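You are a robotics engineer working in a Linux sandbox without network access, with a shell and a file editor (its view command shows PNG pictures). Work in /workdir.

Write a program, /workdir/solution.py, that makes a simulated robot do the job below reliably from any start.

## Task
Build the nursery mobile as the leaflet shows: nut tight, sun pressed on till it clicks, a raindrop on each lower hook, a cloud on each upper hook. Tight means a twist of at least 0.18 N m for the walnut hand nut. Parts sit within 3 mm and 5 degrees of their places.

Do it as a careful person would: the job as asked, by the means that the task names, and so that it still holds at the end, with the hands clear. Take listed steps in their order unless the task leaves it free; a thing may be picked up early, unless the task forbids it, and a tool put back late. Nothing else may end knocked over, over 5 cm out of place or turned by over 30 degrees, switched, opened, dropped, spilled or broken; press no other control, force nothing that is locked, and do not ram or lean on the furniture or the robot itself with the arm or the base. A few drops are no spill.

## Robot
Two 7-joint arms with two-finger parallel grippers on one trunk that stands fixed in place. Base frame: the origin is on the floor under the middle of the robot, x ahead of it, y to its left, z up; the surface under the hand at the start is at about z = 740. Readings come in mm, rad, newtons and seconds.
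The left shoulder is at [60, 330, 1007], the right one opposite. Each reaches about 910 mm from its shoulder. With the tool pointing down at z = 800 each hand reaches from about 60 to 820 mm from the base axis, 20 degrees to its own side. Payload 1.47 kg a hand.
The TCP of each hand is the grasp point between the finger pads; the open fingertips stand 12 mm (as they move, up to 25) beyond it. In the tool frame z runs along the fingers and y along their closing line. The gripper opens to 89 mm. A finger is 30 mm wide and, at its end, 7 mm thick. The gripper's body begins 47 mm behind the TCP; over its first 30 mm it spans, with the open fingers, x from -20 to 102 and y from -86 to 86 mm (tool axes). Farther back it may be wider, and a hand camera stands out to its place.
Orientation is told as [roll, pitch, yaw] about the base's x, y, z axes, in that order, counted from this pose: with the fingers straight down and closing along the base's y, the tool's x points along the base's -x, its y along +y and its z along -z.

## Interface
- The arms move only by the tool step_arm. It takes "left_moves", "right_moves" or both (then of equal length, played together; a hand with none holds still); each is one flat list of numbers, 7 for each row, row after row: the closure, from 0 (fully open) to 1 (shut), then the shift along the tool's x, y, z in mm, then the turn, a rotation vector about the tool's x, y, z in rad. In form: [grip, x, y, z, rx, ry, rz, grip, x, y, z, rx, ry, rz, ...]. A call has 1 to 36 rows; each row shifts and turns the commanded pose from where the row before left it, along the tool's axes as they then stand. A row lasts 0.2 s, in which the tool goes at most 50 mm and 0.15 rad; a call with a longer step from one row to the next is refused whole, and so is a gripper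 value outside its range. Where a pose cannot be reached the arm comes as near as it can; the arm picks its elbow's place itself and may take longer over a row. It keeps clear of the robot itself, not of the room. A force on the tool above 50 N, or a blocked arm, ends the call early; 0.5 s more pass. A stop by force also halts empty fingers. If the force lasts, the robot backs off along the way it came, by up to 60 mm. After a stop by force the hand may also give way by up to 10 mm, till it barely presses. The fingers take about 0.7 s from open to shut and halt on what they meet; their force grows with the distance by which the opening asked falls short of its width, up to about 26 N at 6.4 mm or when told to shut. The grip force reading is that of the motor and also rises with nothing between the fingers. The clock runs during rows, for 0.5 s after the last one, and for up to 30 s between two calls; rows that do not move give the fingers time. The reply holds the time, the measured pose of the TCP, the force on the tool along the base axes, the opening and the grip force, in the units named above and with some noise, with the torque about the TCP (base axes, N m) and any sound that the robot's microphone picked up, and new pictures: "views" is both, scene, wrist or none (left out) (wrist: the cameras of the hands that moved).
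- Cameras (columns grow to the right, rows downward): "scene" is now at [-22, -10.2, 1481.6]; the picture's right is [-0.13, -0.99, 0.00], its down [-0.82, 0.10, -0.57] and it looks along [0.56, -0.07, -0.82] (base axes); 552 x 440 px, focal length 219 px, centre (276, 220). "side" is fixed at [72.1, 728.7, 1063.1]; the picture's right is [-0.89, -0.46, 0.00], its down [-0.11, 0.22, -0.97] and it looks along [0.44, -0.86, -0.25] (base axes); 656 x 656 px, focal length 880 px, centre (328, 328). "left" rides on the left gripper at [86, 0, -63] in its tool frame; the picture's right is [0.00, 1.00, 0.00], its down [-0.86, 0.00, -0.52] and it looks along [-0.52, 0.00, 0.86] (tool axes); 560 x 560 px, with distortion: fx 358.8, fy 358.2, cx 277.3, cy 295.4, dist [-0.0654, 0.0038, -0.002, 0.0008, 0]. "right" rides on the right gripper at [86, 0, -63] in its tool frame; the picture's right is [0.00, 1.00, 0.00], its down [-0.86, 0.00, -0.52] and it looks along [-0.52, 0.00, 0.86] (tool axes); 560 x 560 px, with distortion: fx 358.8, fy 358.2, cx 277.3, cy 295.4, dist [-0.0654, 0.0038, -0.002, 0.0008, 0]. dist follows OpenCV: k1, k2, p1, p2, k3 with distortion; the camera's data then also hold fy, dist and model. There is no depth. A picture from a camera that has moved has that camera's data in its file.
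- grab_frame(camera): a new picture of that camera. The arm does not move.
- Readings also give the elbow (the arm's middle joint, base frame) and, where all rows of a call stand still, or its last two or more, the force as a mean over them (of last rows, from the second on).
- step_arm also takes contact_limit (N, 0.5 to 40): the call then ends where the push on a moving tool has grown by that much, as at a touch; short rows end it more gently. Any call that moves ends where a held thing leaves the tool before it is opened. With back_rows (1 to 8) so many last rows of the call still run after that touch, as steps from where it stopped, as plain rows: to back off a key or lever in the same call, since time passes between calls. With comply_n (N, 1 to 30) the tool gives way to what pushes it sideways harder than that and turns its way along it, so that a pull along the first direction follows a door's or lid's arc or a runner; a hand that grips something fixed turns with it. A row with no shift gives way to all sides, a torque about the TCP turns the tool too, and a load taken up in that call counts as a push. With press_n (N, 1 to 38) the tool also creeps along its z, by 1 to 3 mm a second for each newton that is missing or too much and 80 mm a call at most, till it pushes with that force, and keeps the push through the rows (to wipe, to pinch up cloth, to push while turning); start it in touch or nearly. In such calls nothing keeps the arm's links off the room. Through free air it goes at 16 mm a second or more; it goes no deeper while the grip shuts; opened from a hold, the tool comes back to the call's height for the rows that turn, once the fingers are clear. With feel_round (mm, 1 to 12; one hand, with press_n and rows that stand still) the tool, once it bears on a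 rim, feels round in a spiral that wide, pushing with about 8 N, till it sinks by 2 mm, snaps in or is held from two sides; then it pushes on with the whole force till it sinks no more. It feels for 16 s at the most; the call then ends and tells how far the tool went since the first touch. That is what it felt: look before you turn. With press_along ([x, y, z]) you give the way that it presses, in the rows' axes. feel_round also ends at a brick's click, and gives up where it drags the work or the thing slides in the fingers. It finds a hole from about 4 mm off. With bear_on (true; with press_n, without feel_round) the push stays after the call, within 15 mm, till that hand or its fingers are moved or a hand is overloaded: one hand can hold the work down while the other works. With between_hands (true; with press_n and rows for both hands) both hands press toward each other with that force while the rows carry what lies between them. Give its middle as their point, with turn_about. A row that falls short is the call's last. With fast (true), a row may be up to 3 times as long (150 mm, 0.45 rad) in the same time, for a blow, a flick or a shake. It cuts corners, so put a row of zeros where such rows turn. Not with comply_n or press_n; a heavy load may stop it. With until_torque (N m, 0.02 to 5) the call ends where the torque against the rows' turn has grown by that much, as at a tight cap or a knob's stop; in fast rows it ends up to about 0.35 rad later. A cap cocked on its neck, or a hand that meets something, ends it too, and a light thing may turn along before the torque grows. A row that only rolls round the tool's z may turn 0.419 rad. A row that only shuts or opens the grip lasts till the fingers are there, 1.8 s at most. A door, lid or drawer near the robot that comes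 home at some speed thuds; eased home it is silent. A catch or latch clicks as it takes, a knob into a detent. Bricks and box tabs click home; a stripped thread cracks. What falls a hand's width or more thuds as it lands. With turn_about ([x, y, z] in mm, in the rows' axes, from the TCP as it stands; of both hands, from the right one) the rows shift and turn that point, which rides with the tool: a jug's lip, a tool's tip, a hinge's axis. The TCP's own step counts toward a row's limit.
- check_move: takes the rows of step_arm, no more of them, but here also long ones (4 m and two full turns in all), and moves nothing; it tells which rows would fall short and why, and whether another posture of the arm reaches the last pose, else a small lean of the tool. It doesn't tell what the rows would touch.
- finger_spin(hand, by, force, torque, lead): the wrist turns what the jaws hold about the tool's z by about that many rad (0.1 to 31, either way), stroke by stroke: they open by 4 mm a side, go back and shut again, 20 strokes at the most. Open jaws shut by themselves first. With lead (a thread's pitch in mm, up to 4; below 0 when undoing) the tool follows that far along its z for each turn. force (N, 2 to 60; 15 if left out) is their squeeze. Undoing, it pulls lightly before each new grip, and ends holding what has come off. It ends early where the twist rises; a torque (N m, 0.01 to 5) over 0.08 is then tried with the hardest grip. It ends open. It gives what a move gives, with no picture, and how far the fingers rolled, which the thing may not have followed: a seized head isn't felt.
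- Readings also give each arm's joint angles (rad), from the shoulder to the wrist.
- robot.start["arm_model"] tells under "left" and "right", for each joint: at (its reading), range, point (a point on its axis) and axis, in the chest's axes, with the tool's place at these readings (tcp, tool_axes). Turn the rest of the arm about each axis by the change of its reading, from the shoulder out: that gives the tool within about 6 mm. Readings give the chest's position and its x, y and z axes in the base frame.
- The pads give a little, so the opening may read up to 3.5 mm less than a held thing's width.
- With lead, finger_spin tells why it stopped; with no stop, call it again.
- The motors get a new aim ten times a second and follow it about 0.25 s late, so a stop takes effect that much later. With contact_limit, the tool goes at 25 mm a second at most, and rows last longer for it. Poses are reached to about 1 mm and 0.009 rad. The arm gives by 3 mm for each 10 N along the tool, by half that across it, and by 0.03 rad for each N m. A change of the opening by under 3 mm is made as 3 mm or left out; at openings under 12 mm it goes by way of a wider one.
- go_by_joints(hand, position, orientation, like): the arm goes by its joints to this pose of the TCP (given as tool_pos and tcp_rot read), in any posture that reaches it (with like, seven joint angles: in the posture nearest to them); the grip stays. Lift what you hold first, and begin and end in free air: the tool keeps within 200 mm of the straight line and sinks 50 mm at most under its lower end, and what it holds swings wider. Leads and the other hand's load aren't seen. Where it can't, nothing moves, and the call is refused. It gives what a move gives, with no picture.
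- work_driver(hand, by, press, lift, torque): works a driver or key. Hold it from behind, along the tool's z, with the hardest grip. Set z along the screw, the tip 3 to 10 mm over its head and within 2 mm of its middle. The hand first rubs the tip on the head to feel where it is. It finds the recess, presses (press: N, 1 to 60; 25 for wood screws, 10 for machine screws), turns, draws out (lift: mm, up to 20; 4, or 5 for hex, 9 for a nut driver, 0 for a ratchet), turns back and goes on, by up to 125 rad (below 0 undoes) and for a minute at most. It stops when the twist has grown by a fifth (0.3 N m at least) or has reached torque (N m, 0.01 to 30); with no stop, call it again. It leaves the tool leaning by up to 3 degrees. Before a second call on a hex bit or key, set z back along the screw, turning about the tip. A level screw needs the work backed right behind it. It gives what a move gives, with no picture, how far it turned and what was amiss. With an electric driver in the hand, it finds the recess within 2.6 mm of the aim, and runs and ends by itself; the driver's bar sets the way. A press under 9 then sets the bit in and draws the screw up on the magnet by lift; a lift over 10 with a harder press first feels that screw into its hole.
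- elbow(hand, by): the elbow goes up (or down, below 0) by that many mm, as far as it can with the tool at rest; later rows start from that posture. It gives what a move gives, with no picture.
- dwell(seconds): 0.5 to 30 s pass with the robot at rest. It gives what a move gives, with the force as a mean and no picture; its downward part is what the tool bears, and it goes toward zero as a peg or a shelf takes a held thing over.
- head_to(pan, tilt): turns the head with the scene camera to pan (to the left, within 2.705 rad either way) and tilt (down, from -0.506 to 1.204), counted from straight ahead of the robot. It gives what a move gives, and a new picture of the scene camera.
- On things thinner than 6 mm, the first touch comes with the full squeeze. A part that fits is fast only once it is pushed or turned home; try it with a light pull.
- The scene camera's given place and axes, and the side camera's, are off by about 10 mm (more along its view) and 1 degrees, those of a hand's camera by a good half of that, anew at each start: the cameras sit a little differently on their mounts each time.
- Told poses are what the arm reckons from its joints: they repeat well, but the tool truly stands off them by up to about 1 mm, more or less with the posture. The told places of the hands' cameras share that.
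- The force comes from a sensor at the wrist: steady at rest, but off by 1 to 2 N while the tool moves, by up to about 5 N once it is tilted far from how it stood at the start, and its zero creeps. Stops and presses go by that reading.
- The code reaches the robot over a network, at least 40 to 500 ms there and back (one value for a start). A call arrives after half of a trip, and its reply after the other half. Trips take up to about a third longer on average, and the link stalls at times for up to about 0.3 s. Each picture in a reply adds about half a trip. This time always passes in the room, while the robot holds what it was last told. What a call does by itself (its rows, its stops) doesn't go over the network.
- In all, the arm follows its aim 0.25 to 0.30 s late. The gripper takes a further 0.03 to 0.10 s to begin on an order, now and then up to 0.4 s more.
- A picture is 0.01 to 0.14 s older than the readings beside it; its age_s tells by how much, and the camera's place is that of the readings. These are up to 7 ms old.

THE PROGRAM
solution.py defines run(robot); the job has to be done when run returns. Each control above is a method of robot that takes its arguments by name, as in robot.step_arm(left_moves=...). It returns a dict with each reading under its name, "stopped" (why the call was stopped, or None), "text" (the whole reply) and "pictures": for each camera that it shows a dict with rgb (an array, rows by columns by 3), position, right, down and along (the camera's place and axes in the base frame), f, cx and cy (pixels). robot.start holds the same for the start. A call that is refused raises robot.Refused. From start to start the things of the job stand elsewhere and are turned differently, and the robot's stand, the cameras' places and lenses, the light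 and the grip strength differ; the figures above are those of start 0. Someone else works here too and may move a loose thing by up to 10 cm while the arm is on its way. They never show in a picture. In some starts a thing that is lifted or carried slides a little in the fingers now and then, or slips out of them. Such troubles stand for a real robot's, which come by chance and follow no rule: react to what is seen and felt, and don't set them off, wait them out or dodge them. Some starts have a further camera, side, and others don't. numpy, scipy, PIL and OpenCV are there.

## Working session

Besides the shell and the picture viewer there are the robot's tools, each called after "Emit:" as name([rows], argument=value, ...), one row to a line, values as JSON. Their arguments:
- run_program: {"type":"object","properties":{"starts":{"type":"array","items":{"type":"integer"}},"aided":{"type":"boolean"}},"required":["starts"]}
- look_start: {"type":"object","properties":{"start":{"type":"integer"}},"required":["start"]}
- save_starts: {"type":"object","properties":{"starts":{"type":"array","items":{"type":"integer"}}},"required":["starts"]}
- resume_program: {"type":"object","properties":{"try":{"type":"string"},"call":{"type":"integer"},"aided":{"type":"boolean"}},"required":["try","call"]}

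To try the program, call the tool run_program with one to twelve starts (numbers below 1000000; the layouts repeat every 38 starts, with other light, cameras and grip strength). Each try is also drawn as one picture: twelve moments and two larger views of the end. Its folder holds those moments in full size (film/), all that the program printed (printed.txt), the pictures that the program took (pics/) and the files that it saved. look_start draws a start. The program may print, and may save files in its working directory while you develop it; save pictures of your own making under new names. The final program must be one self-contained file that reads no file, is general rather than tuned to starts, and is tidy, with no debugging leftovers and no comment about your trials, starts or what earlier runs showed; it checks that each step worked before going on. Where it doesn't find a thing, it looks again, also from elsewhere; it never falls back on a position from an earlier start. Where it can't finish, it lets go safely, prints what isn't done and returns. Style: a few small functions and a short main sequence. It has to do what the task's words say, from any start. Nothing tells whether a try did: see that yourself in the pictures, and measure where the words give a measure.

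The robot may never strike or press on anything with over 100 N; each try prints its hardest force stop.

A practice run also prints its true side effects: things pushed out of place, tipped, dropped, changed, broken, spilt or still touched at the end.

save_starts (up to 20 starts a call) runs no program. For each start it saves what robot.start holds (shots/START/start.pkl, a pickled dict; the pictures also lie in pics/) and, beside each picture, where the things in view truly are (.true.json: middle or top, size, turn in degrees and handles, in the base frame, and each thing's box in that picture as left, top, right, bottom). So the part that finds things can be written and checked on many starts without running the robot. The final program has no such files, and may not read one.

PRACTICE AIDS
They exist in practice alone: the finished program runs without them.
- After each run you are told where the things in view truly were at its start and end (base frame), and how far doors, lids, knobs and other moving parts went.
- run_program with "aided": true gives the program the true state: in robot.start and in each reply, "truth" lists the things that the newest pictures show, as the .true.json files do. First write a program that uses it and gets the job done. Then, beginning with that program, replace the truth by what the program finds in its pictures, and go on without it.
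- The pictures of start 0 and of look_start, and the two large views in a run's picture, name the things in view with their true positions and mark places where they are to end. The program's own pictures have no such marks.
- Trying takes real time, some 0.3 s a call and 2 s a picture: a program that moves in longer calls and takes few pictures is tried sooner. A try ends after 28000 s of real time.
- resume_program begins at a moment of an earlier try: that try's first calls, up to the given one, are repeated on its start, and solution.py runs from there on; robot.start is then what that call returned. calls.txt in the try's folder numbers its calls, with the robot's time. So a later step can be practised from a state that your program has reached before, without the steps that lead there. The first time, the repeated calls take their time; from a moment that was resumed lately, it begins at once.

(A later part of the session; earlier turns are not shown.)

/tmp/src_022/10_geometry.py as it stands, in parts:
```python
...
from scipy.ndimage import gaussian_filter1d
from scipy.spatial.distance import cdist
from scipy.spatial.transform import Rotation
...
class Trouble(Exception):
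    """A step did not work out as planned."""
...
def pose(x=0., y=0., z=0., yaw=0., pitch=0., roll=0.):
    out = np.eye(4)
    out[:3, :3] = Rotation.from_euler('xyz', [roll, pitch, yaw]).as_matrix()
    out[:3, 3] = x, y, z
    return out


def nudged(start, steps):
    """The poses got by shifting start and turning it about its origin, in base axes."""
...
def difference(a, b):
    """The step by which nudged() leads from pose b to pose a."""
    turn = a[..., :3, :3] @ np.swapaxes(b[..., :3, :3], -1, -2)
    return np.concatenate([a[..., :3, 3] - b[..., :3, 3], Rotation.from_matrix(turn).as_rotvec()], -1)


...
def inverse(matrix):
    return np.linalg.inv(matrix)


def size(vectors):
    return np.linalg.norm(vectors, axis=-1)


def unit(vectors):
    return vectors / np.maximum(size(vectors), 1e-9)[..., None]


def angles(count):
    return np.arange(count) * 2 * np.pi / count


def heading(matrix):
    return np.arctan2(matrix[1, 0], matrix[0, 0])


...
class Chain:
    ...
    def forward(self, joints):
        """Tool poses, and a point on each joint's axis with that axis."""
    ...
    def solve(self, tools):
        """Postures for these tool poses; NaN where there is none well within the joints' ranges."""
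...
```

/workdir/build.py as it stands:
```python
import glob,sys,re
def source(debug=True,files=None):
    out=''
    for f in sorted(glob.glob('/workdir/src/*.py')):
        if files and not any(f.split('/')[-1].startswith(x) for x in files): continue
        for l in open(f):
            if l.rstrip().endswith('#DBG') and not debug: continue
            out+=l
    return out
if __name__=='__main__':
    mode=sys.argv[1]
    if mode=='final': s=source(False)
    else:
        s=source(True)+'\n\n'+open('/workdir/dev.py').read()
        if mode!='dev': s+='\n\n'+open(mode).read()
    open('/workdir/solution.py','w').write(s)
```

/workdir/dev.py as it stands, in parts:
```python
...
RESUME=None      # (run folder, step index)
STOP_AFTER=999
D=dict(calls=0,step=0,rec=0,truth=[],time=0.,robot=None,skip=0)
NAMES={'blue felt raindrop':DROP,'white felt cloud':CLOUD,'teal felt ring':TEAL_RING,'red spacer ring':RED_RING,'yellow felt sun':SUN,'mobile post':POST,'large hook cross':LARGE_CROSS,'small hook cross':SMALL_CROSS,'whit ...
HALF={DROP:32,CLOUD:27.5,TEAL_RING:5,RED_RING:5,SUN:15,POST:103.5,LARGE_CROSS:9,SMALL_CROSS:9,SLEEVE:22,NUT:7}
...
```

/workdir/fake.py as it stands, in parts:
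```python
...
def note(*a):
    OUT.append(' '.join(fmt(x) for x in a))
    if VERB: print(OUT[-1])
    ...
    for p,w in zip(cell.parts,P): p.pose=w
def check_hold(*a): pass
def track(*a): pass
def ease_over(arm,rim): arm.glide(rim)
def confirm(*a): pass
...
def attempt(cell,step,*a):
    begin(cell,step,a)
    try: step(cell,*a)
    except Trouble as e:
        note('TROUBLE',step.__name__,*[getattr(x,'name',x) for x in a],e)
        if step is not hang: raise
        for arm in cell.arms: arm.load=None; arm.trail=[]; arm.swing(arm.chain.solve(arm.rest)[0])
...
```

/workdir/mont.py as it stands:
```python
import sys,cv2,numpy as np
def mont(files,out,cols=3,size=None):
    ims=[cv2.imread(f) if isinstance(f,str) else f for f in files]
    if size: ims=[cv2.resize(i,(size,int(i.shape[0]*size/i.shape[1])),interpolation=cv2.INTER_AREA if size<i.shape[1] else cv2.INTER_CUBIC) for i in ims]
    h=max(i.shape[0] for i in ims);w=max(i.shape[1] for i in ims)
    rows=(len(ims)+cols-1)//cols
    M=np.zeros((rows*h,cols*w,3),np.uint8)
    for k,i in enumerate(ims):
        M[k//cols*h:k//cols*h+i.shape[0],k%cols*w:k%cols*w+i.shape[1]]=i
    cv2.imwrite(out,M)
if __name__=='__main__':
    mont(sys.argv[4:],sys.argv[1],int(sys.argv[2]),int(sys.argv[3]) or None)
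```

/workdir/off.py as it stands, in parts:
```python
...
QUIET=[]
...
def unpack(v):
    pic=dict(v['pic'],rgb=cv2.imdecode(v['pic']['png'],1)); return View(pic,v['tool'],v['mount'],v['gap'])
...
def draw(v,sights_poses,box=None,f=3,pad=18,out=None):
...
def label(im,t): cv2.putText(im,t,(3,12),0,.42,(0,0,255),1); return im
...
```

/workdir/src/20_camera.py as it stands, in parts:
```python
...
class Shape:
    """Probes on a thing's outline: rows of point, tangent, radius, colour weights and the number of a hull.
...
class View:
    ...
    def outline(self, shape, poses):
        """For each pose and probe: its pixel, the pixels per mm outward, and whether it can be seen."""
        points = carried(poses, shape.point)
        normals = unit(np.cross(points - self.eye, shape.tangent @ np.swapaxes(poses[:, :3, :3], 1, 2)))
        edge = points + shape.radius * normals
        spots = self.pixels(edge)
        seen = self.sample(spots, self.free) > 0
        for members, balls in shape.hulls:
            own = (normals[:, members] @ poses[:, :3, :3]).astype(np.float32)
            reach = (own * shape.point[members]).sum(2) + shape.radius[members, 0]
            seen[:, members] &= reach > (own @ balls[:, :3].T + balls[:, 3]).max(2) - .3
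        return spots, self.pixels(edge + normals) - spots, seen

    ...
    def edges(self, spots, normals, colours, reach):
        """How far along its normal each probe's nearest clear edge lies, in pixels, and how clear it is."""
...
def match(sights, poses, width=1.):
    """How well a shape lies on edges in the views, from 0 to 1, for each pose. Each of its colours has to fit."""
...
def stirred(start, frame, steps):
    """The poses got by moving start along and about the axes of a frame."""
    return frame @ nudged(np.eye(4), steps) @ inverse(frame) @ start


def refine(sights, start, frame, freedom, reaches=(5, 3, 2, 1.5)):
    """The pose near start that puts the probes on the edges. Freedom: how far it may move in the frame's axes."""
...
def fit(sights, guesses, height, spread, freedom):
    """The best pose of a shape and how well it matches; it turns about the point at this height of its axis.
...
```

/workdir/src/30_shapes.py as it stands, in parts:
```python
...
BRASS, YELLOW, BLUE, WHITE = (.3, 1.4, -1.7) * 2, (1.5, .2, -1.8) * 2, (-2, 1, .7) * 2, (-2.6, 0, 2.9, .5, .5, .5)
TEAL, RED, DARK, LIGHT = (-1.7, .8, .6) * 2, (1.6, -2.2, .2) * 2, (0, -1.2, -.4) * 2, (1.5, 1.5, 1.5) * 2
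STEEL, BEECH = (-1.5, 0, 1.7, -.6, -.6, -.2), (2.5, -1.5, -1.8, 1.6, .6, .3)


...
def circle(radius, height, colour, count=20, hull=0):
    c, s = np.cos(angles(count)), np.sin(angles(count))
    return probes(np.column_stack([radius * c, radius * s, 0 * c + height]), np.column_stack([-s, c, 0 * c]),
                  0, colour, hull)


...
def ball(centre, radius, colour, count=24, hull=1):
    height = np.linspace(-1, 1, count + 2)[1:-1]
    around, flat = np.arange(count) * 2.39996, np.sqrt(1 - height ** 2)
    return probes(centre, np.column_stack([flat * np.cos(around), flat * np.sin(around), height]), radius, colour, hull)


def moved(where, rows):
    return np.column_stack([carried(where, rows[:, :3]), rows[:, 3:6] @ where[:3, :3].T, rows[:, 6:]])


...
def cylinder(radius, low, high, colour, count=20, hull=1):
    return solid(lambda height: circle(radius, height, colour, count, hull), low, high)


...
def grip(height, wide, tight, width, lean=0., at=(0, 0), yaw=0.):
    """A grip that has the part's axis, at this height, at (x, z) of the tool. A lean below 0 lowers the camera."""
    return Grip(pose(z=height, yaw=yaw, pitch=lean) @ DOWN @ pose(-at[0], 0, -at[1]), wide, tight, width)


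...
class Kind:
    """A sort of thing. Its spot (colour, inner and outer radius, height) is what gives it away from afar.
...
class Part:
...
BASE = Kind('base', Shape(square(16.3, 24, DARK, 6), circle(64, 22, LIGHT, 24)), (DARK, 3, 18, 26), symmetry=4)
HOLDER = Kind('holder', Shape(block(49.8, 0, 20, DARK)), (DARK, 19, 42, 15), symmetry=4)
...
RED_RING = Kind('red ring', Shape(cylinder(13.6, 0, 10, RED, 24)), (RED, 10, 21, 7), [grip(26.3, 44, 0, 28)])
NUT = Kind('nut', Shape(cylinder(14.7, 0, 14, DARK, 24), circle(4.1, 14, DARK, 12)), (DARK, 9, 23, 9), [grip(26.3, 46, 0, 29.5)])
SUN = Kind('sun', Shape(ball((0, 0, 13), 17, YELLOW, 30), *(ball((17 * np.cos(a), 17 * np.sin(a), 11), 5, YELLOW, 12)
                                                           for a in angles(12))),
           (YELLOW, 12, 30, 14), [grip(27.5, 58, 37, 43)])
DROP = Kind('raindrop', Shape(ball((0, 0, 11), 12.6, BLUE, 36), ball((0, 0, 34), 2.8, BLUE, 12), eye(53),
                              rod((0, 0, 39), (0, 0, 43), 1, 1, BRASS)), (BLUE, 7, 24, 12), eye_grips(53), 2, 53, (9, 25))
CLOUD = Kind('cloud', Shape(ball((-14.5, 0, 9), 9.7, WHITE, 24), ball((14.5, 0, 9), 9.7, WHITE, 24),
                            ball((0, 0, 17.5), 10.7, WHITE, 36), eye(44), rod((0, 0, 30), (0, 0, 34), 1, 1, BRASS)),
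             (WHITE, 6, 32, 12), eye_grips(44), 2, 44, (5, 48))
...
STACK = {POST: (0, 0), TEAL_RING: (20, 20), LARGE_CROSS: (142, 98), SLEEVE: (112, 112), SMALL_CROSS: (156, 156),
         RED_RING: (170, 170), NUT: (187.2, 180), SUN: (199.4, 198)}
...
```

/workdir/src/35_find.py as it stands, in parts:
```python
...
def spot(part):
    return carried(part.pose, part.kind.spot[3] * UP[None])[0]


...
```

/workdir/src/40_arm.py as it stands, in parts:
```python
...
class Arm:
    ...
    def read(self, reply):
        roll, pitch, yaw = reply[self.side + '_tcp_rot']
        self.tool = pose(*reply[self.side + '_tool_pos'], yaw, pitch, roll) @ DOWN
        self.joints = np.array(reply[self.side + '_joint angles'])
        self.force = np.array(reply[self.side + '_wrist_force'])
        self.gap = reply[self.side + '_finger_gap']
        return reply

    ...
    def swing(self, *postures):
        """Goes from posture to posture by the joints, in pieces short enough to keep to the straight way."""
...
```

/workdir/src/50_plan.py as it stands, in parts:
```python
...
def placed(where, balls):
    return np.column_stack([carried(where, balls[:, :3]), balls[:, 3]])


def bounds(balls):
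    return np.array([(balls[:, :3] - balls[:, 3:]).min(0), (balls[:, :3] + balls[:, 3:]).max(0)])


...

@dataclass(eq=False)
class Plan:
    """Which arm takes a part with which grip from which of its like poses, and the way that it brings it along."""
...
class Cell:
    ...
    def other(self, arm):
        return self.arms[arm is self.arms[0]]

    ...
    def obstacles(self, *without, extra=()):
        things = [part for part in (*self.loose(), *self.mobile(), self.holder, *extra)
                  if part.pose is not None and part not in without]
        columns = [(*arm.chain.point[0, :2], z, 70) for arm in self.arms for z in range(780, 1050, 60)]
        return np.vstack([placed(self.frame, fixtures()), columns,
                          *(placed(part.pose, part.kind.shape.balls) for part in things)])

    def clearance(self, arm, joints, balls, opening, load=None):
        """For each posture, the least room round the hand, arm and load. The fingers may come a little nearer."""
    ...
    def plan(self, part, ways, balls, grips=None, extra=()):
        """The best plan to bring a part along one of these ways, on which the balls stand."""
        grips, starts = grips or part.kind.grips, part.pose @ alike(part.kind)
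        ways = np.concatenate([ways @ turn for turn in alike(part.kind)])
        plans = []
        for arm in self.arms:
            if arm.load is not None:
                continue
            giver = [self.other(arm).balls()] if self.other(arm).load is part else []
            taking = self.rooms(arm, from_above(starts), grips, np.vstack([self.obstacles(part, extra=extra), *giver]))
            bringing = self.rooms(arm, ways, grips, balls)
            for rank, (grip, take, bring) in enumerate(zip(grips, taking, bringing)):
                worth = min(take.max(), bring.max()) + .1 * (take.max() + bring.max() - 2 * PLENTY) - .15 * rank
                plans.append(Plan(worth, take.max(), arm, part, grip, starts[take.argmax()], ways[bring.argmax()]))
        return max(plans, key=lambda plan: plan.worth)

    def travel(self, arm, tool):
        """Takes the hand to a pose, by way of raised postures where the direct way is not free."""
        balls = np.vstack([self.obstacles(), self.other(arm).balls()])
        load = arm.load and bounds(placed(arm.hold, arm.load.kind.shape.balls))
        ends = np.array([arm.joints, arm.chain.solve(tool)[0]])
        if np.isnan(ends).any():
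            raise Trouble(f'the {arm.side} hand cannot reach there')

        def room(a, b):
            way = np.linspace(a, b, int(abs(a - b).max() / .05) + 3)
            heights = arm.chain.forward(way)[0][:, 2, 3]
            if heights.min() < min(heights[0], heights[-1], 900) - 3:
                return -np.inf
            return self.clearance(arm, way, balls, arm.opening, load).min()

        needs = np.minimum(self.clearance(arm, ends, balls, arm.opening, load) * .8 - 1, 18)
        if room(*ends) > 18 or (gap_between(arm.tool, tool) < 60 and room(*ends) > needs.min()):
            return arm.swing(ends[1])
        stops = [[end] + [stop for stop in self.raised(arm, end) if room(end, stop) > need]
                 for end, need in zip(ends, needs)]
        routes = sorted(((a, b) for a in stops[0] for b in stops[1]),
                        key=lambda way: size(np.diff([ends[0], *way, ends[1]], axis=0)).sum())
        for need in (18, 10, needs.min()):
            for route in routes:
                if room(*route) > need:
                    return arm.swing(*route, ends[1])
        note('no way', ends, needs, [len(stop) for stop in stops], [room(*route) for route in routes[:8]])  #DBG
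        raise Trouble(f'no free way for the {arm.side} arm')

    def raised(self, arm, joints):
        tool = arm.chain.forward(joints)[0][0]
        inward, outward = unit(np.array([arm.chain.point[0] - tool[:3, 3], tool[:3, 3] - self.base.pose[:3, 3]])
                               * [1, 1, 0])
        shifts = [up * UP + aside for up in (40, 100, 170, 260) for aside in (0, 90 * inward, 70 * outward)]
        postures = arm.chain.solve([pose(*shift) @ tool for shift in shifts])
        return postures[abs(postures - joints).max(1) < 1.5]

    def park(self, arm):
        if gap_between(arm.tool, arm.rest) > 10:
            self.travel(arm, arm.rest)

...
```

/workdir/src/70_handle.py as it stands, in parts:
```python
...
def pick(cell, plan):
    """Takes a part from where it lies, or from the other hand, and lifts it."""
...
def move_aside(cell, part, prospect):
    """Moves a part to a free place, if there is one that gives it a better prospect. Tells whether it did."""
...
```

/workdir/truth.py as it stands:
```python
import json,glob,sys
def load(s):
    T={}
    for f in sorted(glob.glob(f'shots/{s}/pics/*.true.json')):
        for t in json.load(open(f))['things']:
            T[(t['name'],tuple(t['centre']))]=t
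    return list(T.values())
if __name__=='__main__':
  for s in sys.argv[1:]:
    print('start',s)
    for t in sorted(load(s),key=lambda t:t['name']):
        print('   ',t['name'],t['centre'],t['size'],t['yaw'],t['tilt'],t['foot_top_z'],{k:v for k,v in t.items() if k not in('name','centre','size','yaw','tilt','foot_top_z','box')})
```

View /workdir/v/r1.png

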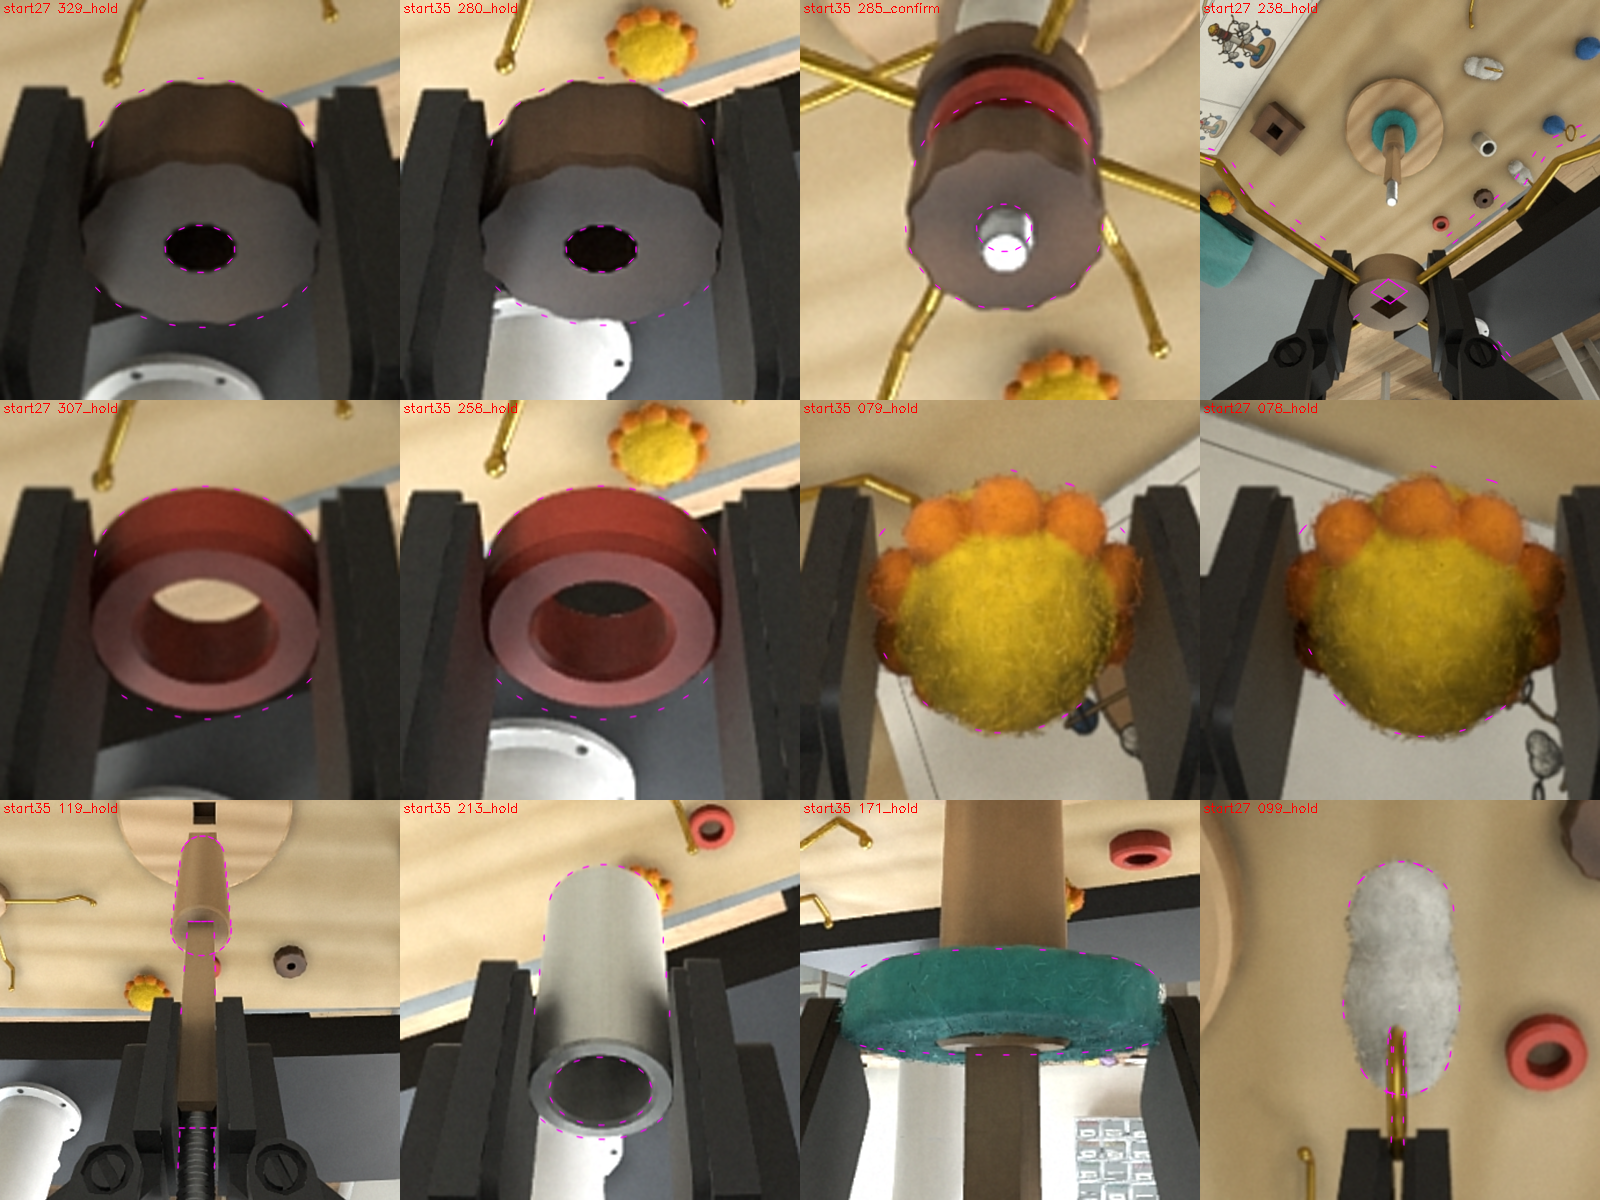

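```bash
cd /workdir; export OMP_NUM_THREADS=1; cat > r6.py <<'E'
from off import *
ims=[]
for f in sys.argv[1:]:
    r=pickle.load(open(f,'rb'))
    K={k.name:k for k in (BASE,HOLDER,*STACK,DROP,CLOUD)}[r['kind']]
    vs=[unpack(v) for v in r['views']] if 'views' in r else [unpack(r['view'])]
    for v in vs:
        T=r['fit'] if 'fit' in r else r['firm']
        ims.append(label(draw(v,[(K.shape,T)],out=500,pad=14),f.split('/')[-2][4:]+' '+f.split('/')[-1][4:-4]))
n=3
while len(ims)%n: ims.append(ims[0]*0)
cv2.imwrite('v/r1.png',np.vstack([np.hstack(ims[i:i+n]) for i in range(0,len(ims),n)]))
E
A=runs/028_start27; B=runs/028_start35; python r6.py $A/rec_073_pick.pkl $A/rec_088_confirm.pkl $B/rec_074_pick.pkl $B/rec_087_confirm.pkl; grep -l "sun" runs/01*/printed.txt | head; cat shots/27/pics/*left.true.json | head -c 600
```

```text
runs/013_start0/printed.txt
runs/014_start0/printed.txt
runs/015_start0/printed.txt
runs/016_start0/printed.txt
runs/017_start0/printed.txt
{"time_s": 0.0, "things": [{"name": "mobile post", "centre": [628.0, 199.0, 852.0], "size": [24.0, 24.0, 207.0], "yaw": -91.0, "tilt": 0, "foot_top_z": [749.0, 956.0], "box": [302, 358, 343, 544]}, {"name": "teal felt ring", "centre": [587.0, 276.0, 752.0], "size": [58.0, 58.0, 10.0], "yaw": 113.0, "tilt": 0, "foot_top_z": [747.0, 757.0], "box": [356, 304, 410, 351]}, {"name": "large hook cross", "centre": [435.0, 284.0, 756.0], "size": [195.0, 195.0, 17.0], "yaw": -91.0, "tilt": 0, "foot_top_z": [747.0, 764.0], "box": [308, 65, 524, 290]}, {"name": "white spacer sleeve", "centre": [413.0, 18.
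```

View /workdir/v/r1.png

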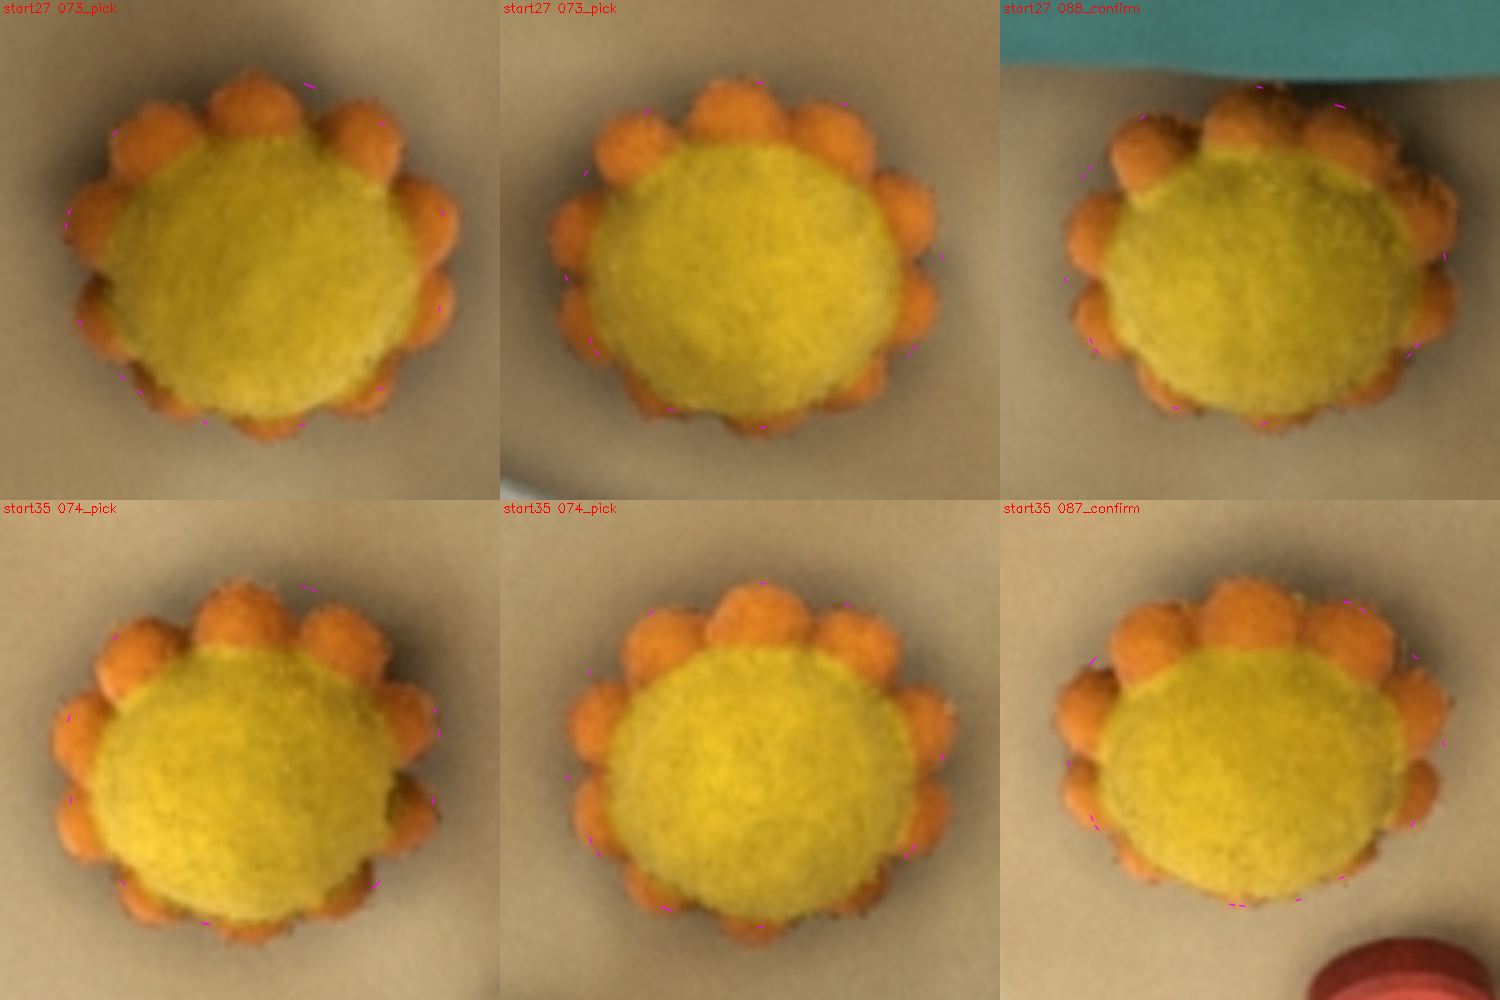

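```bash
cd /workdir; export OMP_NUM_THREADS=1; python - <<'E'
s=open('src/20_camera.py').read()
s=s.replace("""            reach = (own * shape.point[members]).sum(2) + shape.radius[members, 0]
""","""            reach = (own * shape.point[members]).sum(2) + 1.25 * shape.radius[members, 0]
""")
open('src/20_camera.py','w').write(s)
E
cat > t11.py <<'E'
from off import *
from scipy.optimize import minimize
def sun(R,rk,hk,rb,hb):
    return Shape(ball((0,0,hb),rb,YELLOW,30),*(ball((R*np.cos(a),R*np.sin(a),hk),rk,YELLOW,24) for a in angles(10)))
data=[]
for f in ['028_start27/rec_073_pick','028_start35/rec_074_pick']+[g[5:-4] for g in glob.glob('runs/022*/rec*pick.pkl')]:
    r=pickle.load(open('runs/'+f+'.pkl','rb'))
    if r['kind']!='sun': continue
    vs=[unpack(v) for v in r['views']]; sh=sun(17.3,5,13,16,14)
    T,q=fit([(v,sh) for v in vs],[r['fit']@pose(yaw=y) for y in angles(80)[:8]],14,[1,1,0,0,0,.05],[4,4,.01,0,0,.2])
    T[2,3]=747; data.append((vs,T)); print(f,q,T[:3,3],[t['centre'] for t in r['truth'] if 'sun' in t['name']],np.degrees(heading(T))%36,[t['yaw']%36 for t in r['truth'] if 'sun' in t['name']])
def cost(p):
    sh=sun(*p,15.5,14.5); c=[]
    for vs,T in data:
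        S=[(v,sh) for v in vs]; T=refine(S,T,pose(*T[:3,3]),[4,4,1e-3,1e-4,1e-4,.2],(3,2,1.5))
        for v in vs:
            s,o,seen=v.outline(sh,T[None]); off,cl=v.edges(s[0],unit(o[0]),sh.colour,2); c+=list(np.minimum(abs(off[seen[0]]),1.5))
    return np.mean(c)
for hk in (11,13,15,17):
    res=minimize(lambda p:cost([*p,hk]),[17.3,5],method='Nelder-Mead',options=dict(initial_simplex=[[17.3,5],[18,5],[17.3,5.6]],xatol=.05,fatol=.002))
    sh=sun(*res.x,hk,15.5,14.5)
    print(hk,res.x,res.fun,[refine([(v,sh) for v in vs],T,pose(*T[:3,3]),[4,4,1e-3,1e-4,1e-4,.2])[:2,3] for vs,T in data])
E
python t11.py
```

```text
028_start27/rec_073_pick 0.8577318334611084 [624.26  49.99 747.  ] [[624.0, 49.0, 762.0]] 25.838670084023555 [26.0]
028_start35/rec_074_pick 0.8614163840727669 [562.31 -13.95 747.  ] [[562.0, -13.0, 762.0]] 25.74406858562007 [27.0]
022_start12/rec_085_pick 0.8104387199882407 [574.13 114.94 747.  ] [[573.0, 116.0, 762.0]] 28.96550112342454 [29.0]
11 [16.91  5.86] 0.877351988520363 [array([625.16,  50.34]), array([563.26, -14.91]), array([574.93, 113.99])]
13 [17.56  4.98] 0.6993741075710821 [array([624.39,  49.94]), array([562.38, -14.14]), array([574.1 , 114.81])]
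15 [18.94  3.63] 0.4604061130850957 [array([623.64,  49.43]), array([562.17, -13.37]), array([573.44, 115.59])]
17 [16.49  5.49] 0.6848011524427647 [array([622.74,  48.88]), array([561.67, -12.33]), array([572.51, 116.47])]
```

```bash
cd /workdir; export OMP_NUM_THREADS=1; python - <<'E'
s=open('src/30_shapes.py').read()
a=s.index("SUN = Kind("); b=s.index("DROP = Kind(")
s=s[:a]+"""SUN = Kind('sun', Shape(ball((0, 0, 15), 16.4, YELLOW, 40),
                        *(moved(pose(yaw=turn), ball((18.4, 0, 15), 4.1, YELLOW)) for turn in angles(10))),
           (YELLOW, 12, 30, 15), [grip(27.5, 58, 37, 43)], 10)
"""+s[b:]
s=s.replace("""NUT = Kind('nut', Shape(cylinder(14.7, 0, 14, DARK, 24), circle(4.1, 14, DARK, 12)), (DARK, 9, 23, 9), [grip(26.3, 46, 0, 29.5)])""",
"""NUT = Kind('nut', Shape(cylinder(14.6, .3, 14, WALNUT, 24), circle(4.1, 14, STEEL, 12)), (DARK, 9, 23, 9),
           [grip(26.3, 46, 0, 29.5)])""")
s=s.replace("STEEL, BEECH = (-1.5, 0, 1.7, -.6, -.6, -.2), (2.5, -1.5, -1.8, 1.6, .6, .3)","STEEL, BEECH = (-1.5, 0, 1.7, -.6, -.6, -.2), (2.5, -1.5, -1.8, 1.6, .6, .3)\nWALNUT = (0, -1.2, -.4, .6, .3, .1)")
open('src/30_shapes.py','w').write(s)
E
cat > t12.py <<'E'
from off import *
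KINDS={k.name:k for k in (BASE,HOLDER,*STACK,DROP,CLOUD)}
class A: pass
def record(*a,**k): pass
QUIET.append('hold')
import collections
R=collections.defaultdict(list)
rnd=np.random.default_rng(1)
only=sys.argv[2:] 
for f in sorted(glob.glob('runs/%s*/rec*hold.pkl'%sys.argv[1])):
    r=pickle.load(open(f,'rb')); K=KINDS[r['kind']]
    if only and not any(o in K.name for o in only): continue
    v=unpack(r['view']); g=min(K.grips+K.spare_grips,key=lambda g:size(difference(inverse(g.tool),r['prior'])*[1,1,1,30,30,30]))
    arm=A(); arm.grip=g; arm.load=Part(K); arm.gap=v.gap; arm.mount=v.camera; arm.has=lambda w:True
    def go(prior):
        arm.hold=prior
        try: check_hold(arm,v)
        except Trouble: return None
        return arm.hold
    base=go(r['prior'])
    if base is None: print(f,K.name,'LOST'); continue
    c=K.spot[3] if not K.eye else K.eye
    def err(a,b): return difference(a@pose(z=c),b@pose(z=c))[[0,2,4]]*[1,1,57.3]
    E=[]
    for dx,dz,dr in ((0,6,0),(0,-6,0),(5,0,0),(-4,3,0),(0,0,.12),(0,3,-.1)):
        got=go(stirred(base,pose(z=17),[dx,0,dz,0,dr,0])[0]); E.append('LOST' if got is None else '%.1f,%.1f,%.0f'%tuple(err(got,base)))
    print(f[9:-9].replace('rec_',''),K.name,'%.1f,%.1f,%.0f'%tuple(err(base,r['prior'])),'q%.2f'%match([(v,K.shape)],base)[0],' | ',' '.join(E))
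E
python t12.py 028
```

```text
start27/078 sun 4.1,-1.3,5 q0.77  |  -0.1,0.2,3 0.0,0.1,3 0.6,-0.5,0 -2.3,2.0,-0 0.3,-0.1,7 -2.3,1.9,-6
start27/099 cloud -0.3,0.2,0 q0.78  |  -1.7,5.6,-0 -0.8,-1.4,2 0.4,0.1,-0 -1.2,2.7,0 -2.5,-2.6,7 1.4,4.6,-6
start27/120 post 0.1,0.1,0 q0.57  |  -1.3,5.7,-0 0.4,-6.0,0 3.7,0.8,-1 -2.0,3.0,0 -1.4,5.3,-0 -4.8,2.7,-6
start27/142 teal ring -0.4,0.4,1 q0.66  |  -3.1,3.7,-1 -2.1,2.5,-0 0.6,-0.4,0 -2.5,3.0,-0 -3.2,3.8,-1 -2.2,2.6,-1
start27/170 teal ring -0.5,0.2,-1 q0.60  |  -2.2,2.5,-2 -2.3,2.7,-2 -1.3,1.4,-1 -2.3,2.8,-1 0.4,6.4,22 -2.7,3.0,-2
start27/238 large cross -0.0,-6.5,-1 q0.86  |  -0.0,0.0,-0 -0.0,0.0,-0 0.8,-0.5,-0 -2.9,2.4,0 -0.0,0.0,-0 -0.0,0.0,0
start27/261 sleeve 0.1,0.1,-0 q0.76  |  0.5,-0.3,-0 0.7,-0.6,-1 0.6,-0.4,-0 -2.4,2.4,0 0.2,-0.1,-0 0.1,-0.0,-0
start27/284 small cross -0.8,-0.2,-1 q0.76  |  0.0,-0.2,-0 0.0,-0.2,-0 0.1,-0.2,-0 -1.8,1.8,-0 0.0,-0.2,-0 -0.0,-0.1,-0
start27/307 red ring -0.6,0.5,0 q0.62  |  -1.7,1.9,-1 0.1,-0.1,3 0.2,-0.2,3 -2.5,2.7,-0 0.2,-0.2,7 -2.1,2.8,-6
start27/329 nut -0.4,0.4,0 q0.75  |  -1.4,1.3,0 -1.5,1.4,0 -1.0,1.0,0 -2.9,2.7,-0 -0.1,0.0,7 -2.4,2.6,-6
start27/487 nut -0.3,0.3,0 q0.75  |  -1.8,1.6,0 -1.4,1.2,0 -0.5,0.4,1 -2.9,2.7,-0 -0.1,-0.1,7 -2.4,2.6,-6
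start27/645 nut 0.1,0.3,0 q0.76  |  -1.8,1.6,0 -1.3,1.2,0 0.3,-0.2,2 -3.0,2.7,-0 -0.1,-0.0,7 -2.3,2.6,-6
start27/803 nut -1.9,-0.7,0 q0.74  |  0.3,-0.3,-0 0.3,-0.3,-0 0.4,-0.4,-0 -2.9,2.4,-0 0.2,-0.1,7 -1.8,2.1,-6
start35/079 sun 1.3,0.4,0 q0.69  |  5.1,-3.8,9 5.1,-3.8,9 4.6,-3.4,4 5.0,-3.7,9 1.5,-0.8,7 3.4,-2.3,3
start35/095 raindrop 0.2,0.0,0 q0.85  |  -1.9,5.7,-0 2.2,-5.5,0 0.4,-0.1,-0 -1.6,2.9,0 -3.4,-2.3,6 2.2,4.9,-5
start35/119 post 0.4,0.1,-0 q0.51  |  -1.9,5.6,-0 0.7,-5.9,0 3.9,0.8,-1 -4.4,2.8,0 -1.6,5.1,-0 -1.3,4.7,-1
start35/143 teal ring 0.8,0.4,1 q0.73  |  -2.4,2.6,-1 1.2,-2.3,2 0.5,-0.5,0 -2.7,2.9,-1 -2.5,2.7,-1 -1.7,1.8,-0
start35/171 teal ring -1.2,1.4,-4 q0.65  |  -1.2,1.2,-1 -1.0,1.1,-0 0.1,-0.1,0 -2.5,2.7,-1 -0.1,0.2,-0 -1.1,1.1,-0
start35/192 large cross -0.4,0.4,-0 q0.85  |  -0.3,0.3,-0 -0.3,0.2,-0 0.1,-0.1,0 -2.6,2.3,-0 -0.3,0.2,-0 -0.2,0.2,-1
start35/213 sleeve -0.1,0.1,-0 q0.62  |  3.6,-3.0,-2 3.7,-3.1,-3 3.6,-3.1,-2 3.5,-3.0,-2 2.8,-2.4,-2 3.8,-3.2,-3
start35/236 small cross -0.3,0.4,-1 q0.84  |  -0.9,0.9,-0 -0.0,-0.0,-0 0.0,-0.1,-0 -2.0,2.2,-0 -0.0,-0.0,-0 -0.0,-0.0,-0
start35/258 red ring -0.6,0.2,0 q0.59  |  -2.6,3.1,2 -1.7,3.7,14 1.3,-1.0,7 -2.9,3.4,0 0.3,0.1,7 -2.1,2.6,2
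start35/280 nut -0.1,0.1,0 q0.71  |  -0.6,0.6,1 -0.6,0.6,1 1.0,-0.9,3 -3.1,2.7,-0 0.1,-0.2,7 -2.5,2.6,-6
```

```bash
cd /workdir; export OMP_NUM_THREADS=1; python - <<'E'
s=open('src/50_plan.py').read()
a=s.index("    def travel(self, arm, tool):"); b=s.index("    def park(self, arm):")
s=s[:a]+'''    def travel(self, arm, tool):
        """Takes the hand to a pose, by way of raised postures where the direct way is not free."""
        balls = np.vstack([self.obstacles(), self.other(arm).balls()])
        load = arm.load and bounds(placed(arm.hold, arm.load.kind.shape.balls))
        ends, places = np.array([arm.joints, arm.chain.solve(tool)[0]]), np.array([arm.tool, tool])[:, :3, 3]
        if np.isnan(ends).any():
            raise Trouble(f'the {arm.side} hand cannot reach there')
        at_ends = .8 * self.clearance(arm, ends, balls, arm.opening, load) - 1

        def free(postures):
            """The room asked for grows with the distance from both ends."""
            points = arm.chain.forward(postures)[0][:, :3, 3]
            need = np.minimum((at_ends + growth * cdist(points, places)).min(1), margin)
            return ((self.clearance(arm, postures, balls, arm.opening, load) > need)
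                    & (points[:, 2] > min(*places[:, 2], 900) - 3))

        for margin, growth, count in ((18, .1, 0), (18, .1, 20), (9, .02, 40)):
            stops = [ends] + [near[free(near)][:count] for near in map(arm.chain.around, ends[:count])]
            if route := shortest(np.vstack(stops), free):
                return arm.swing(*route)
        note('no way', ends, at_ends, [len(stop) for stop in stops])  #DBG
        raise Trouble(f'no free way for the {arm.side} arm')

'''+s[b:]
s=s.replace('''@dataclass(eq=False)
class Plan:''','''def shortest(stops, free):
    """The postures of the shortest route from the first stop to the second, on which all postures are free."""
    lengths, tried = cdist(stops, stops) + .5, set()
    while True:
        onward, route = dijkstra(lengths, indices=1, return_predecessors=True)[1], [0]
        if onward[0] < 0:
            return []
        while route[-1] != 1:
            route.append(onward[route[-1]])
        legs = set(zip(route, route[1:])) - tried
        if not legs:
            return list(stops[route[1:]])
        tried |= legs
        for a, b in legs:
            if not free(np.linspace(stops[a], stops[b], int(abs(stops[a] - stops[b]).max() / .04) + 3)).all():
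                lengths[a, b] = lengths[b, a] = np.inf


@dataclass(eq=False)
class Plan:''')
open('src/50_plan.py','w').write(s)
s=open('src/10_geometry.py').read()
s=s.replace("from scipy.spatial.distance","from scipy.sparse.csgraph import dijkstra\nfrom scipy.spatial.distance")
s=s.rstrip('\n')+'''

    def around(self, joints):
        """This posture and others near it, with the tool more or less raised."""
        random = np.random.default_rng(0)
        steps = random.normal([0, 0, 110, 0, 0, 0], [60, 60, 40, .15, .15, .3], (150, 6)) * random.uniform(.1, 2, (150, 1))
        postures = self.solve(nudged(self.forward(joints)[0][0], steps))
        return np.vstack([postures[abs(postures - joints).max(1) < 1.5], joints])
'''
open('src/10_geometry.py','w').write(s)
E
for s in 7 10 30 37; do python fake.py $s 2>&1 | cut -c1-400; done; for s in 3 6 23 33 16 14 19 24 20; do V=1 python fake.py $s 2>&1 | grep -B4 TROUBLE | grep -v "^[0-9]\|^  \|===" | cut -c1-120 | sed "s/^/$s: /"; done
```

```text
7 calls 274 picks 17 low [-89.02, -6.05, 2.87, 2.93] 38s ['TROUBLE hang raindrop 2 there is no room to take the raindrop', 'TROUBLE hang cloud 1 there is no room to take the cloud']
10 calls 314 picks 18 low [2.17, 2.83, 2.88, 3.06] 19s []
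30 calls 283 picks 18 low [-inf, -6.19, 2.07, 2.46] 32s ['TROUBLE hang raindrop 2 there is no room to take the raindrop', 'TROUBLE hang cloud 1 there is no room to take the cloud']
37 calls 356 picks 21 low [2.75, 2.95, 3.18, 3.2] 16s []
3: pick raindrop left [493. -13. 747.] worth -6.41 grip 2
3: TROUBLE hang raindrop 2 there is no room to take the raindrop
3: --
3: pick cloud right [352. 96. 747.] worth 4.19 grip 2
6: pick raindrop right [304. -9. 747.] worth -5.92 grip 1
6: TROUBLE hang raindrop 2 there is no room to take the raindrop
6: --
6: pick cloud left [ 295. -294. 740.] worth 4.24 grip 1
23: pick raindrop left [400. -27. 747.] worth -6.42 grip 2
23: TROUBLE hang raindrop 2 there is no room to take the raindrop
23: --
23: pick cloud left [ 353. -174. 747.] worth 4.40 grip 1
33: pick raindrop left [304. 61. 747.] worth -5.99 grip 1
33: TROUBLE hang raindrop 3 there is no room to take the raindrop
33: pick raindrop right [304. 61. 747.] worth -5.99 grip 1
33: TROUBLE hang raindrop 2 there is no room to take the raindrop
33: --
33: pick cloud right [ 339. -114. 747.] worth 4.89 grip 1
16: aside cloud [ 409. -197. 747.] -13.61 None
16: aside cloud [ 331. -139. 747.] -13.61 None
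16: pick raindrop right [ 513.2 -230.  753.2] worth -15.61 grip body
16: TROUBLE hang raindrop 2 there is no room to take the raindrop
16: --
16: pick cloud right [ 294. -242. 740.] worth 4.75 grip 1
14: pick cloud left [ 523.2 -222.3 753.7] worth -inf grip body
14: TROUBLE hang cloud 0 there is no room to take the cloud
19: pick cloud left [ 520.2 -267.  751.5] worth -inf grip body
19: TROUBLE hang cloud 1 there is no room to take the cloud
24: pick cloud left [ 409.2 -164.  751.5] worth -inf grip body
24: TROUBLE hang cloud 1 there is no room to take the cloud
20: aside sun [728. 51. 747.] -inf None
20: aside raindrop [ 579. -113. 747.] -inf None
20: aside cloud [507. -16. 747.] -inf None
20: pick sun left [728. 51. 747.] worth -inf grip 0
20: TROUBLE stack sun there is no room to take the sun
20: Not finished, because there is no room to take the sun. Not in place: sun, raindrop, cloud, raindrop, cloud, raindrop, c
```

```bash
cd /workdir; export OMP_NUM_THREADS=1; python - <<'E'
s=open('src/50_plan.py').read()
s=s.replace("""            for rank, (grip, take, bring) in enumerate(zip(grips, taking, bringing)):
""","""            PLANS.append((part.kind.name, part.pose[:3, 3], np.degrees(heading(part.pose)), arm.side, taking, bringing.max(1)))  #DBG
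            for rank, (grip, take, bring) in enumerate(zip(grips, taking, bringing)):
""")
open('src/50_plan.py','w').write(s)
s=open('dev.py').read()
s=s.replace("STOP_AFTER=999","STOP_AFTER=999\nimport collections\nPLANS=collections.deque(maxlen=8)")
open('dev.py','w').write(s)
s=open('fake.py').read()
s=s.replace("        if step is not hang: raise","        if os.environ.get('P'):\n            for p in list(PLANS)[-2:]: print('PLAN',p[0],p[1].round(),round(p[2]),p[3],p[4].round().tolist(),p[5].round())\n        if step is not hang: raise")
s=s.replace("def check_hold(*a): pass","def check_hold(*a): pass\nif os.environ.get('P'):\n    def move_aside(*a): return False") if False else s
open('fake.py','w').write(s)
E
for s in 3 6 23 33 7 30; do P=1 python fake.py $s 2>&1 | grep PLAN | cut -c1-200 | sed "s/^/$s: /"; done
```

```text
3: PLAN raindrop [493. -13. 747.] -108 left [[-4.0, -4.0], [-4.0, -18.0], [14.0, -18.0]] [ 4. -4. -4.]
3: PLAN raindrop [493. -13. 747.] -108 right [[-4.0, -4.0], [-4.0, -18.0], [15.0, -inf]] [ 4. -4. -4.]
6: PLAN raindrop [304.  -9. 747.] 88 left [[-4.0, -4.0], [-4.0, 14.0], [-4.0, 14.0]] [ 4. -4. -4.]
6: PLAN raindrop [304.  -9. 747.] 88 right [[-4.0, -4.0], [-4.0, 15.0], [-4.0, 15.0]] [ 4. -4. -4.]
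23: PLAN raindrop [400. -27. 747.] -106 left [[-4.0, -4.0], [4.0, -14.0], [14.0, -44.0]] [ 4. -4. -4.]
23: PLAN raindrop [400. -27. 747.] -106 right [[-4.0, -4.0], [5.0, -14.0], [15.0, -44.0]] [ 4. -4. -4.]
33: PLAN raindrop [304.  61. 747.] 111 left [[-3.0, -10.0], [15.0, -inf], [-inf, -inf]] [ 4. -4. -4.]
33: PLAN raindrop [304.  61. 747.] 111 right [[-4.0, -10.0], [14.0, -10.0], [14.0, -11.0]] [ 4. -4. -4.]
33: PLAN raindrop [304.  61. 747.] 111 left [[-3.0, -10.0], [15.0, -inf], [-inf, -inf]] [ 4. -4. -4.]
33: PLAN raindrop [304.  61. 747.] 111 right [[-4.0, -10.0], [14.0, -10.0], [14.0, -11.0]] [ 4. -4. -4.]
7: PLAN raindrop [301. -27. 747.] -8 left [[-3.0, -3.0], [-26.0, 4.0], [-47.0, 14.0]] [ 4. -4. -4.]
7: PLAN raindrop [301. -27. 747.] -8 right [[-3.0, -3.0], [-26.0, 4.0], [-47.0, 15.0]] [ 5. -3. -4.]
7: PLAN cloud [ 255. -388.  740.] -7 left [[-inf, -inf], [-inf, -inf], [-inf, -78.0]] [3. 5. 5.]
7: PLAN cloud [ 255. -388.  740.] -7 right [[-inf, -inf], [-inf, -inf], [-inf, -inf]] [4. 6. 6.]
30: PLAN raindrop [346. -73. 747.] -1 left [[-4.0, -4.0], [-5.0, -2.0], [-15.0, 14.0]] [ 4. -4. -4.]
30: PLAN raindrop [346. -73. 747.] -1 right [[-4.0, -4.0], [-4.0, -2.0], [-15.0, 15.0]] [ 4. -3. -4.]
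30: PLAN cloud [ 440. -317.  752.] -1 left [[-inf, -inf], [-inf, -inf]] [15. 14.]
30: PLAN cloud [ 440. -317.  752.] -1 right [[-inf, -inf], [-inf, -inf]] [15. 14.]
```

```bash
cd /workdir; export OMP_NUM_THREADS=1; cat > t13.py <<'E'
from truth import load
import numpy as np
for s in range(38):
    T=load(s); b=np.array([t for t in T if t['name']=='mobile post'][0]['centre'][:2])-[118,107]
    c,sn=np.cos(.024),np.sin(.024)
    for t in T:
        if t['tilt']>3:
            d=np.array(t['centre'][:2])-b; print(s,t['name'].split()[-1],'rel %.0f %.0f'%(c*d[0]-sn*d[1],sn*d[0]+c*d[1]),'z',t['centre'][2],t['foot_top_z'],'tilt',t['tilt'],'yaw',t['yaw'],t['size'],end=' || ')
print()
E
python t13.py | sed 's/ || /\n/g' | cut -c1-120; ls shots/30/pics; ls runs/021_start24 runs/020_start19
```

```text
0 raindrop rel 16 -349 z 750.0 [729.0, 770.0] tilt 95 yaw 177.0 [25.0, 25.0, 64.0]
1 cloud rel 47 -320 z 771.0 [737.0, 804.0] tilt 15 yaw -108.0 [48.0, 22.0, 55.0]
2 cloud rel -68 -313 z 771.0 [737.0, 806.0] tilt 20 yaw -61.0 [48.0, 22.0, 55.0]
4 nut rel 10 -307 z 752.0 [738.0, 766.0] tilt 21 yaw 38.0 [30.0, 30.0, 14.0]
8 raindrop rel -164 -349 z 748.0 [727.0, 770.0] tilt 101 yaw 172.0 [25.0, 25.0, 64.0]
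10 raindrop rel -168 -352 z 748.0 [727.0, 769.0] tilt 101 yaw -172.0 [25.0, 25.0, 64.0]
11 cloud rel 55 -319 z 771.0 [738.0, 803.0] tilt 14 yaw -57.0 [48.0, 22.0, 55.0]
12 cloud rel -9 -342 z 748.0 [727.0, 768.0] tilt 103 yaw 16.0 [48.0, 22.0, 55.0]
13 cloud rel -128 -343 z 748.0 [727.0, 768.0] tilt 103 yaw -25.0 [48.0, 22.0, 55.0]
14 cloud rel 71 -341 z 748.0 [727.0, 768.0] tilt 103 yaw -18.0 [48.0, 22.0, 55.0]
16 raindrop rel 61 -350 z 751.0 [734.0, 768.0] tilt 93 yaw 7.0 [25.0, 25.0, 64.0]
17 cloud rel 32 -321 z 768.0 [738.0, 798.0] tilt 16 yaw -146.0 [48.0, 22.0, 55.0]
18 cloud rel -50 -314 z 771.0 [737.0, 805.0] tilt 18 yaw -58.0 [48.0, 22.0, 55.0]
19 cloud rel -129 -320 z 770.0 [738.0, 801.0] tilt 10 yaw -136.0 [48.0, 22.0, 55.0]
19 cloud rel 18 -338 z 751.0 [738.0, 764.0] tilt 90 yaw 140.0 [48.0, 22.0, 55.0]
19 cloud rel -70 -344 z 751.0 [738.0, 764.0] tilt 90 yaw 154.0 [48.0, 22.0, 55.0]
20 raindrop rel -143 -346 z 748.0 [728.0, 768.0] tilt 102 yaw -11.0 [25.0, 25.0, 64.0]
22 raindrop rel -177 -349 z 748.0 [727.0, 769.0] tilt 101 yaw 175.0 [25.0, 25.0, 64.0]
23 cloud rel 7 -319 z 770.0 [738.0, 803.0] tilt 14 yaw -56.0 [48.0, 22.0, 55.0]
24 raindrop rel -163 -351 z 748.0 [727.0, 769.0] tilt 101 yaw 177.0 [25.0, 25.0, 64.0]
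24 cloud rel -43 -336 z 751.0 [738.0, 764.0] tilt 90 yaw 174.0 [48.0, 22.0, 55.0]
26 raindrop rel -35 -347 z 748.0 [727.0, 769.0] tilt 101 yaw -176.0 [25.0, 25.0, 64.0]
30 cloud rel -12 -338 z 751.0 [738.0, 764.0] tilt 90 yaw 179.0 [48.0, 22.0, 55.0]
30 raindrop rel -169 -349 z 748.0 [727.0, 769.0] tilt 101 yaw -172.0 [25.0, 25.0, 64.0]
31 raindrop rel -81 -347 z 748.0 [727.0, 769.0] tilt 101 yaw -180.0 [25.0, 25.0, 64.0]
34 raindrop rel -68 -346 z 751.0 [734.0, 768.0] tilt 93 yaw 6.0 [25.0, 25.0, 64.0]
34 cloud rel -147 -343 z 751.0 [738.0, 764.0] tilt 90 yaw 176.0 [48.0, 22.0, 55.0]
37 raindrop rel 25 -353 z 750.0 [729.0, 770.0] tilt 95 yaw 169.0 [25.0, 25.0, 64.0]
37 cloud rel -46 -344 z 748.0 [727.0, 768.0] tilt 103 yaw 15.0 [48.0, 22.0, 55.0]

000_left.json
000_left.png
000_left.true.json
000_right.json
000_right.png
000_right.true.json
000_scene.json
000_scene.png
000_scene.true.json
000_side.json
000_side.png
000_side.true.json
runs/020_start19:
calls.txt
film.png
log.pkl
printed.txt
solution.py

runs/021_start24:
calls.txt
film.png
log.pkl
printed.txt
solution.py
```

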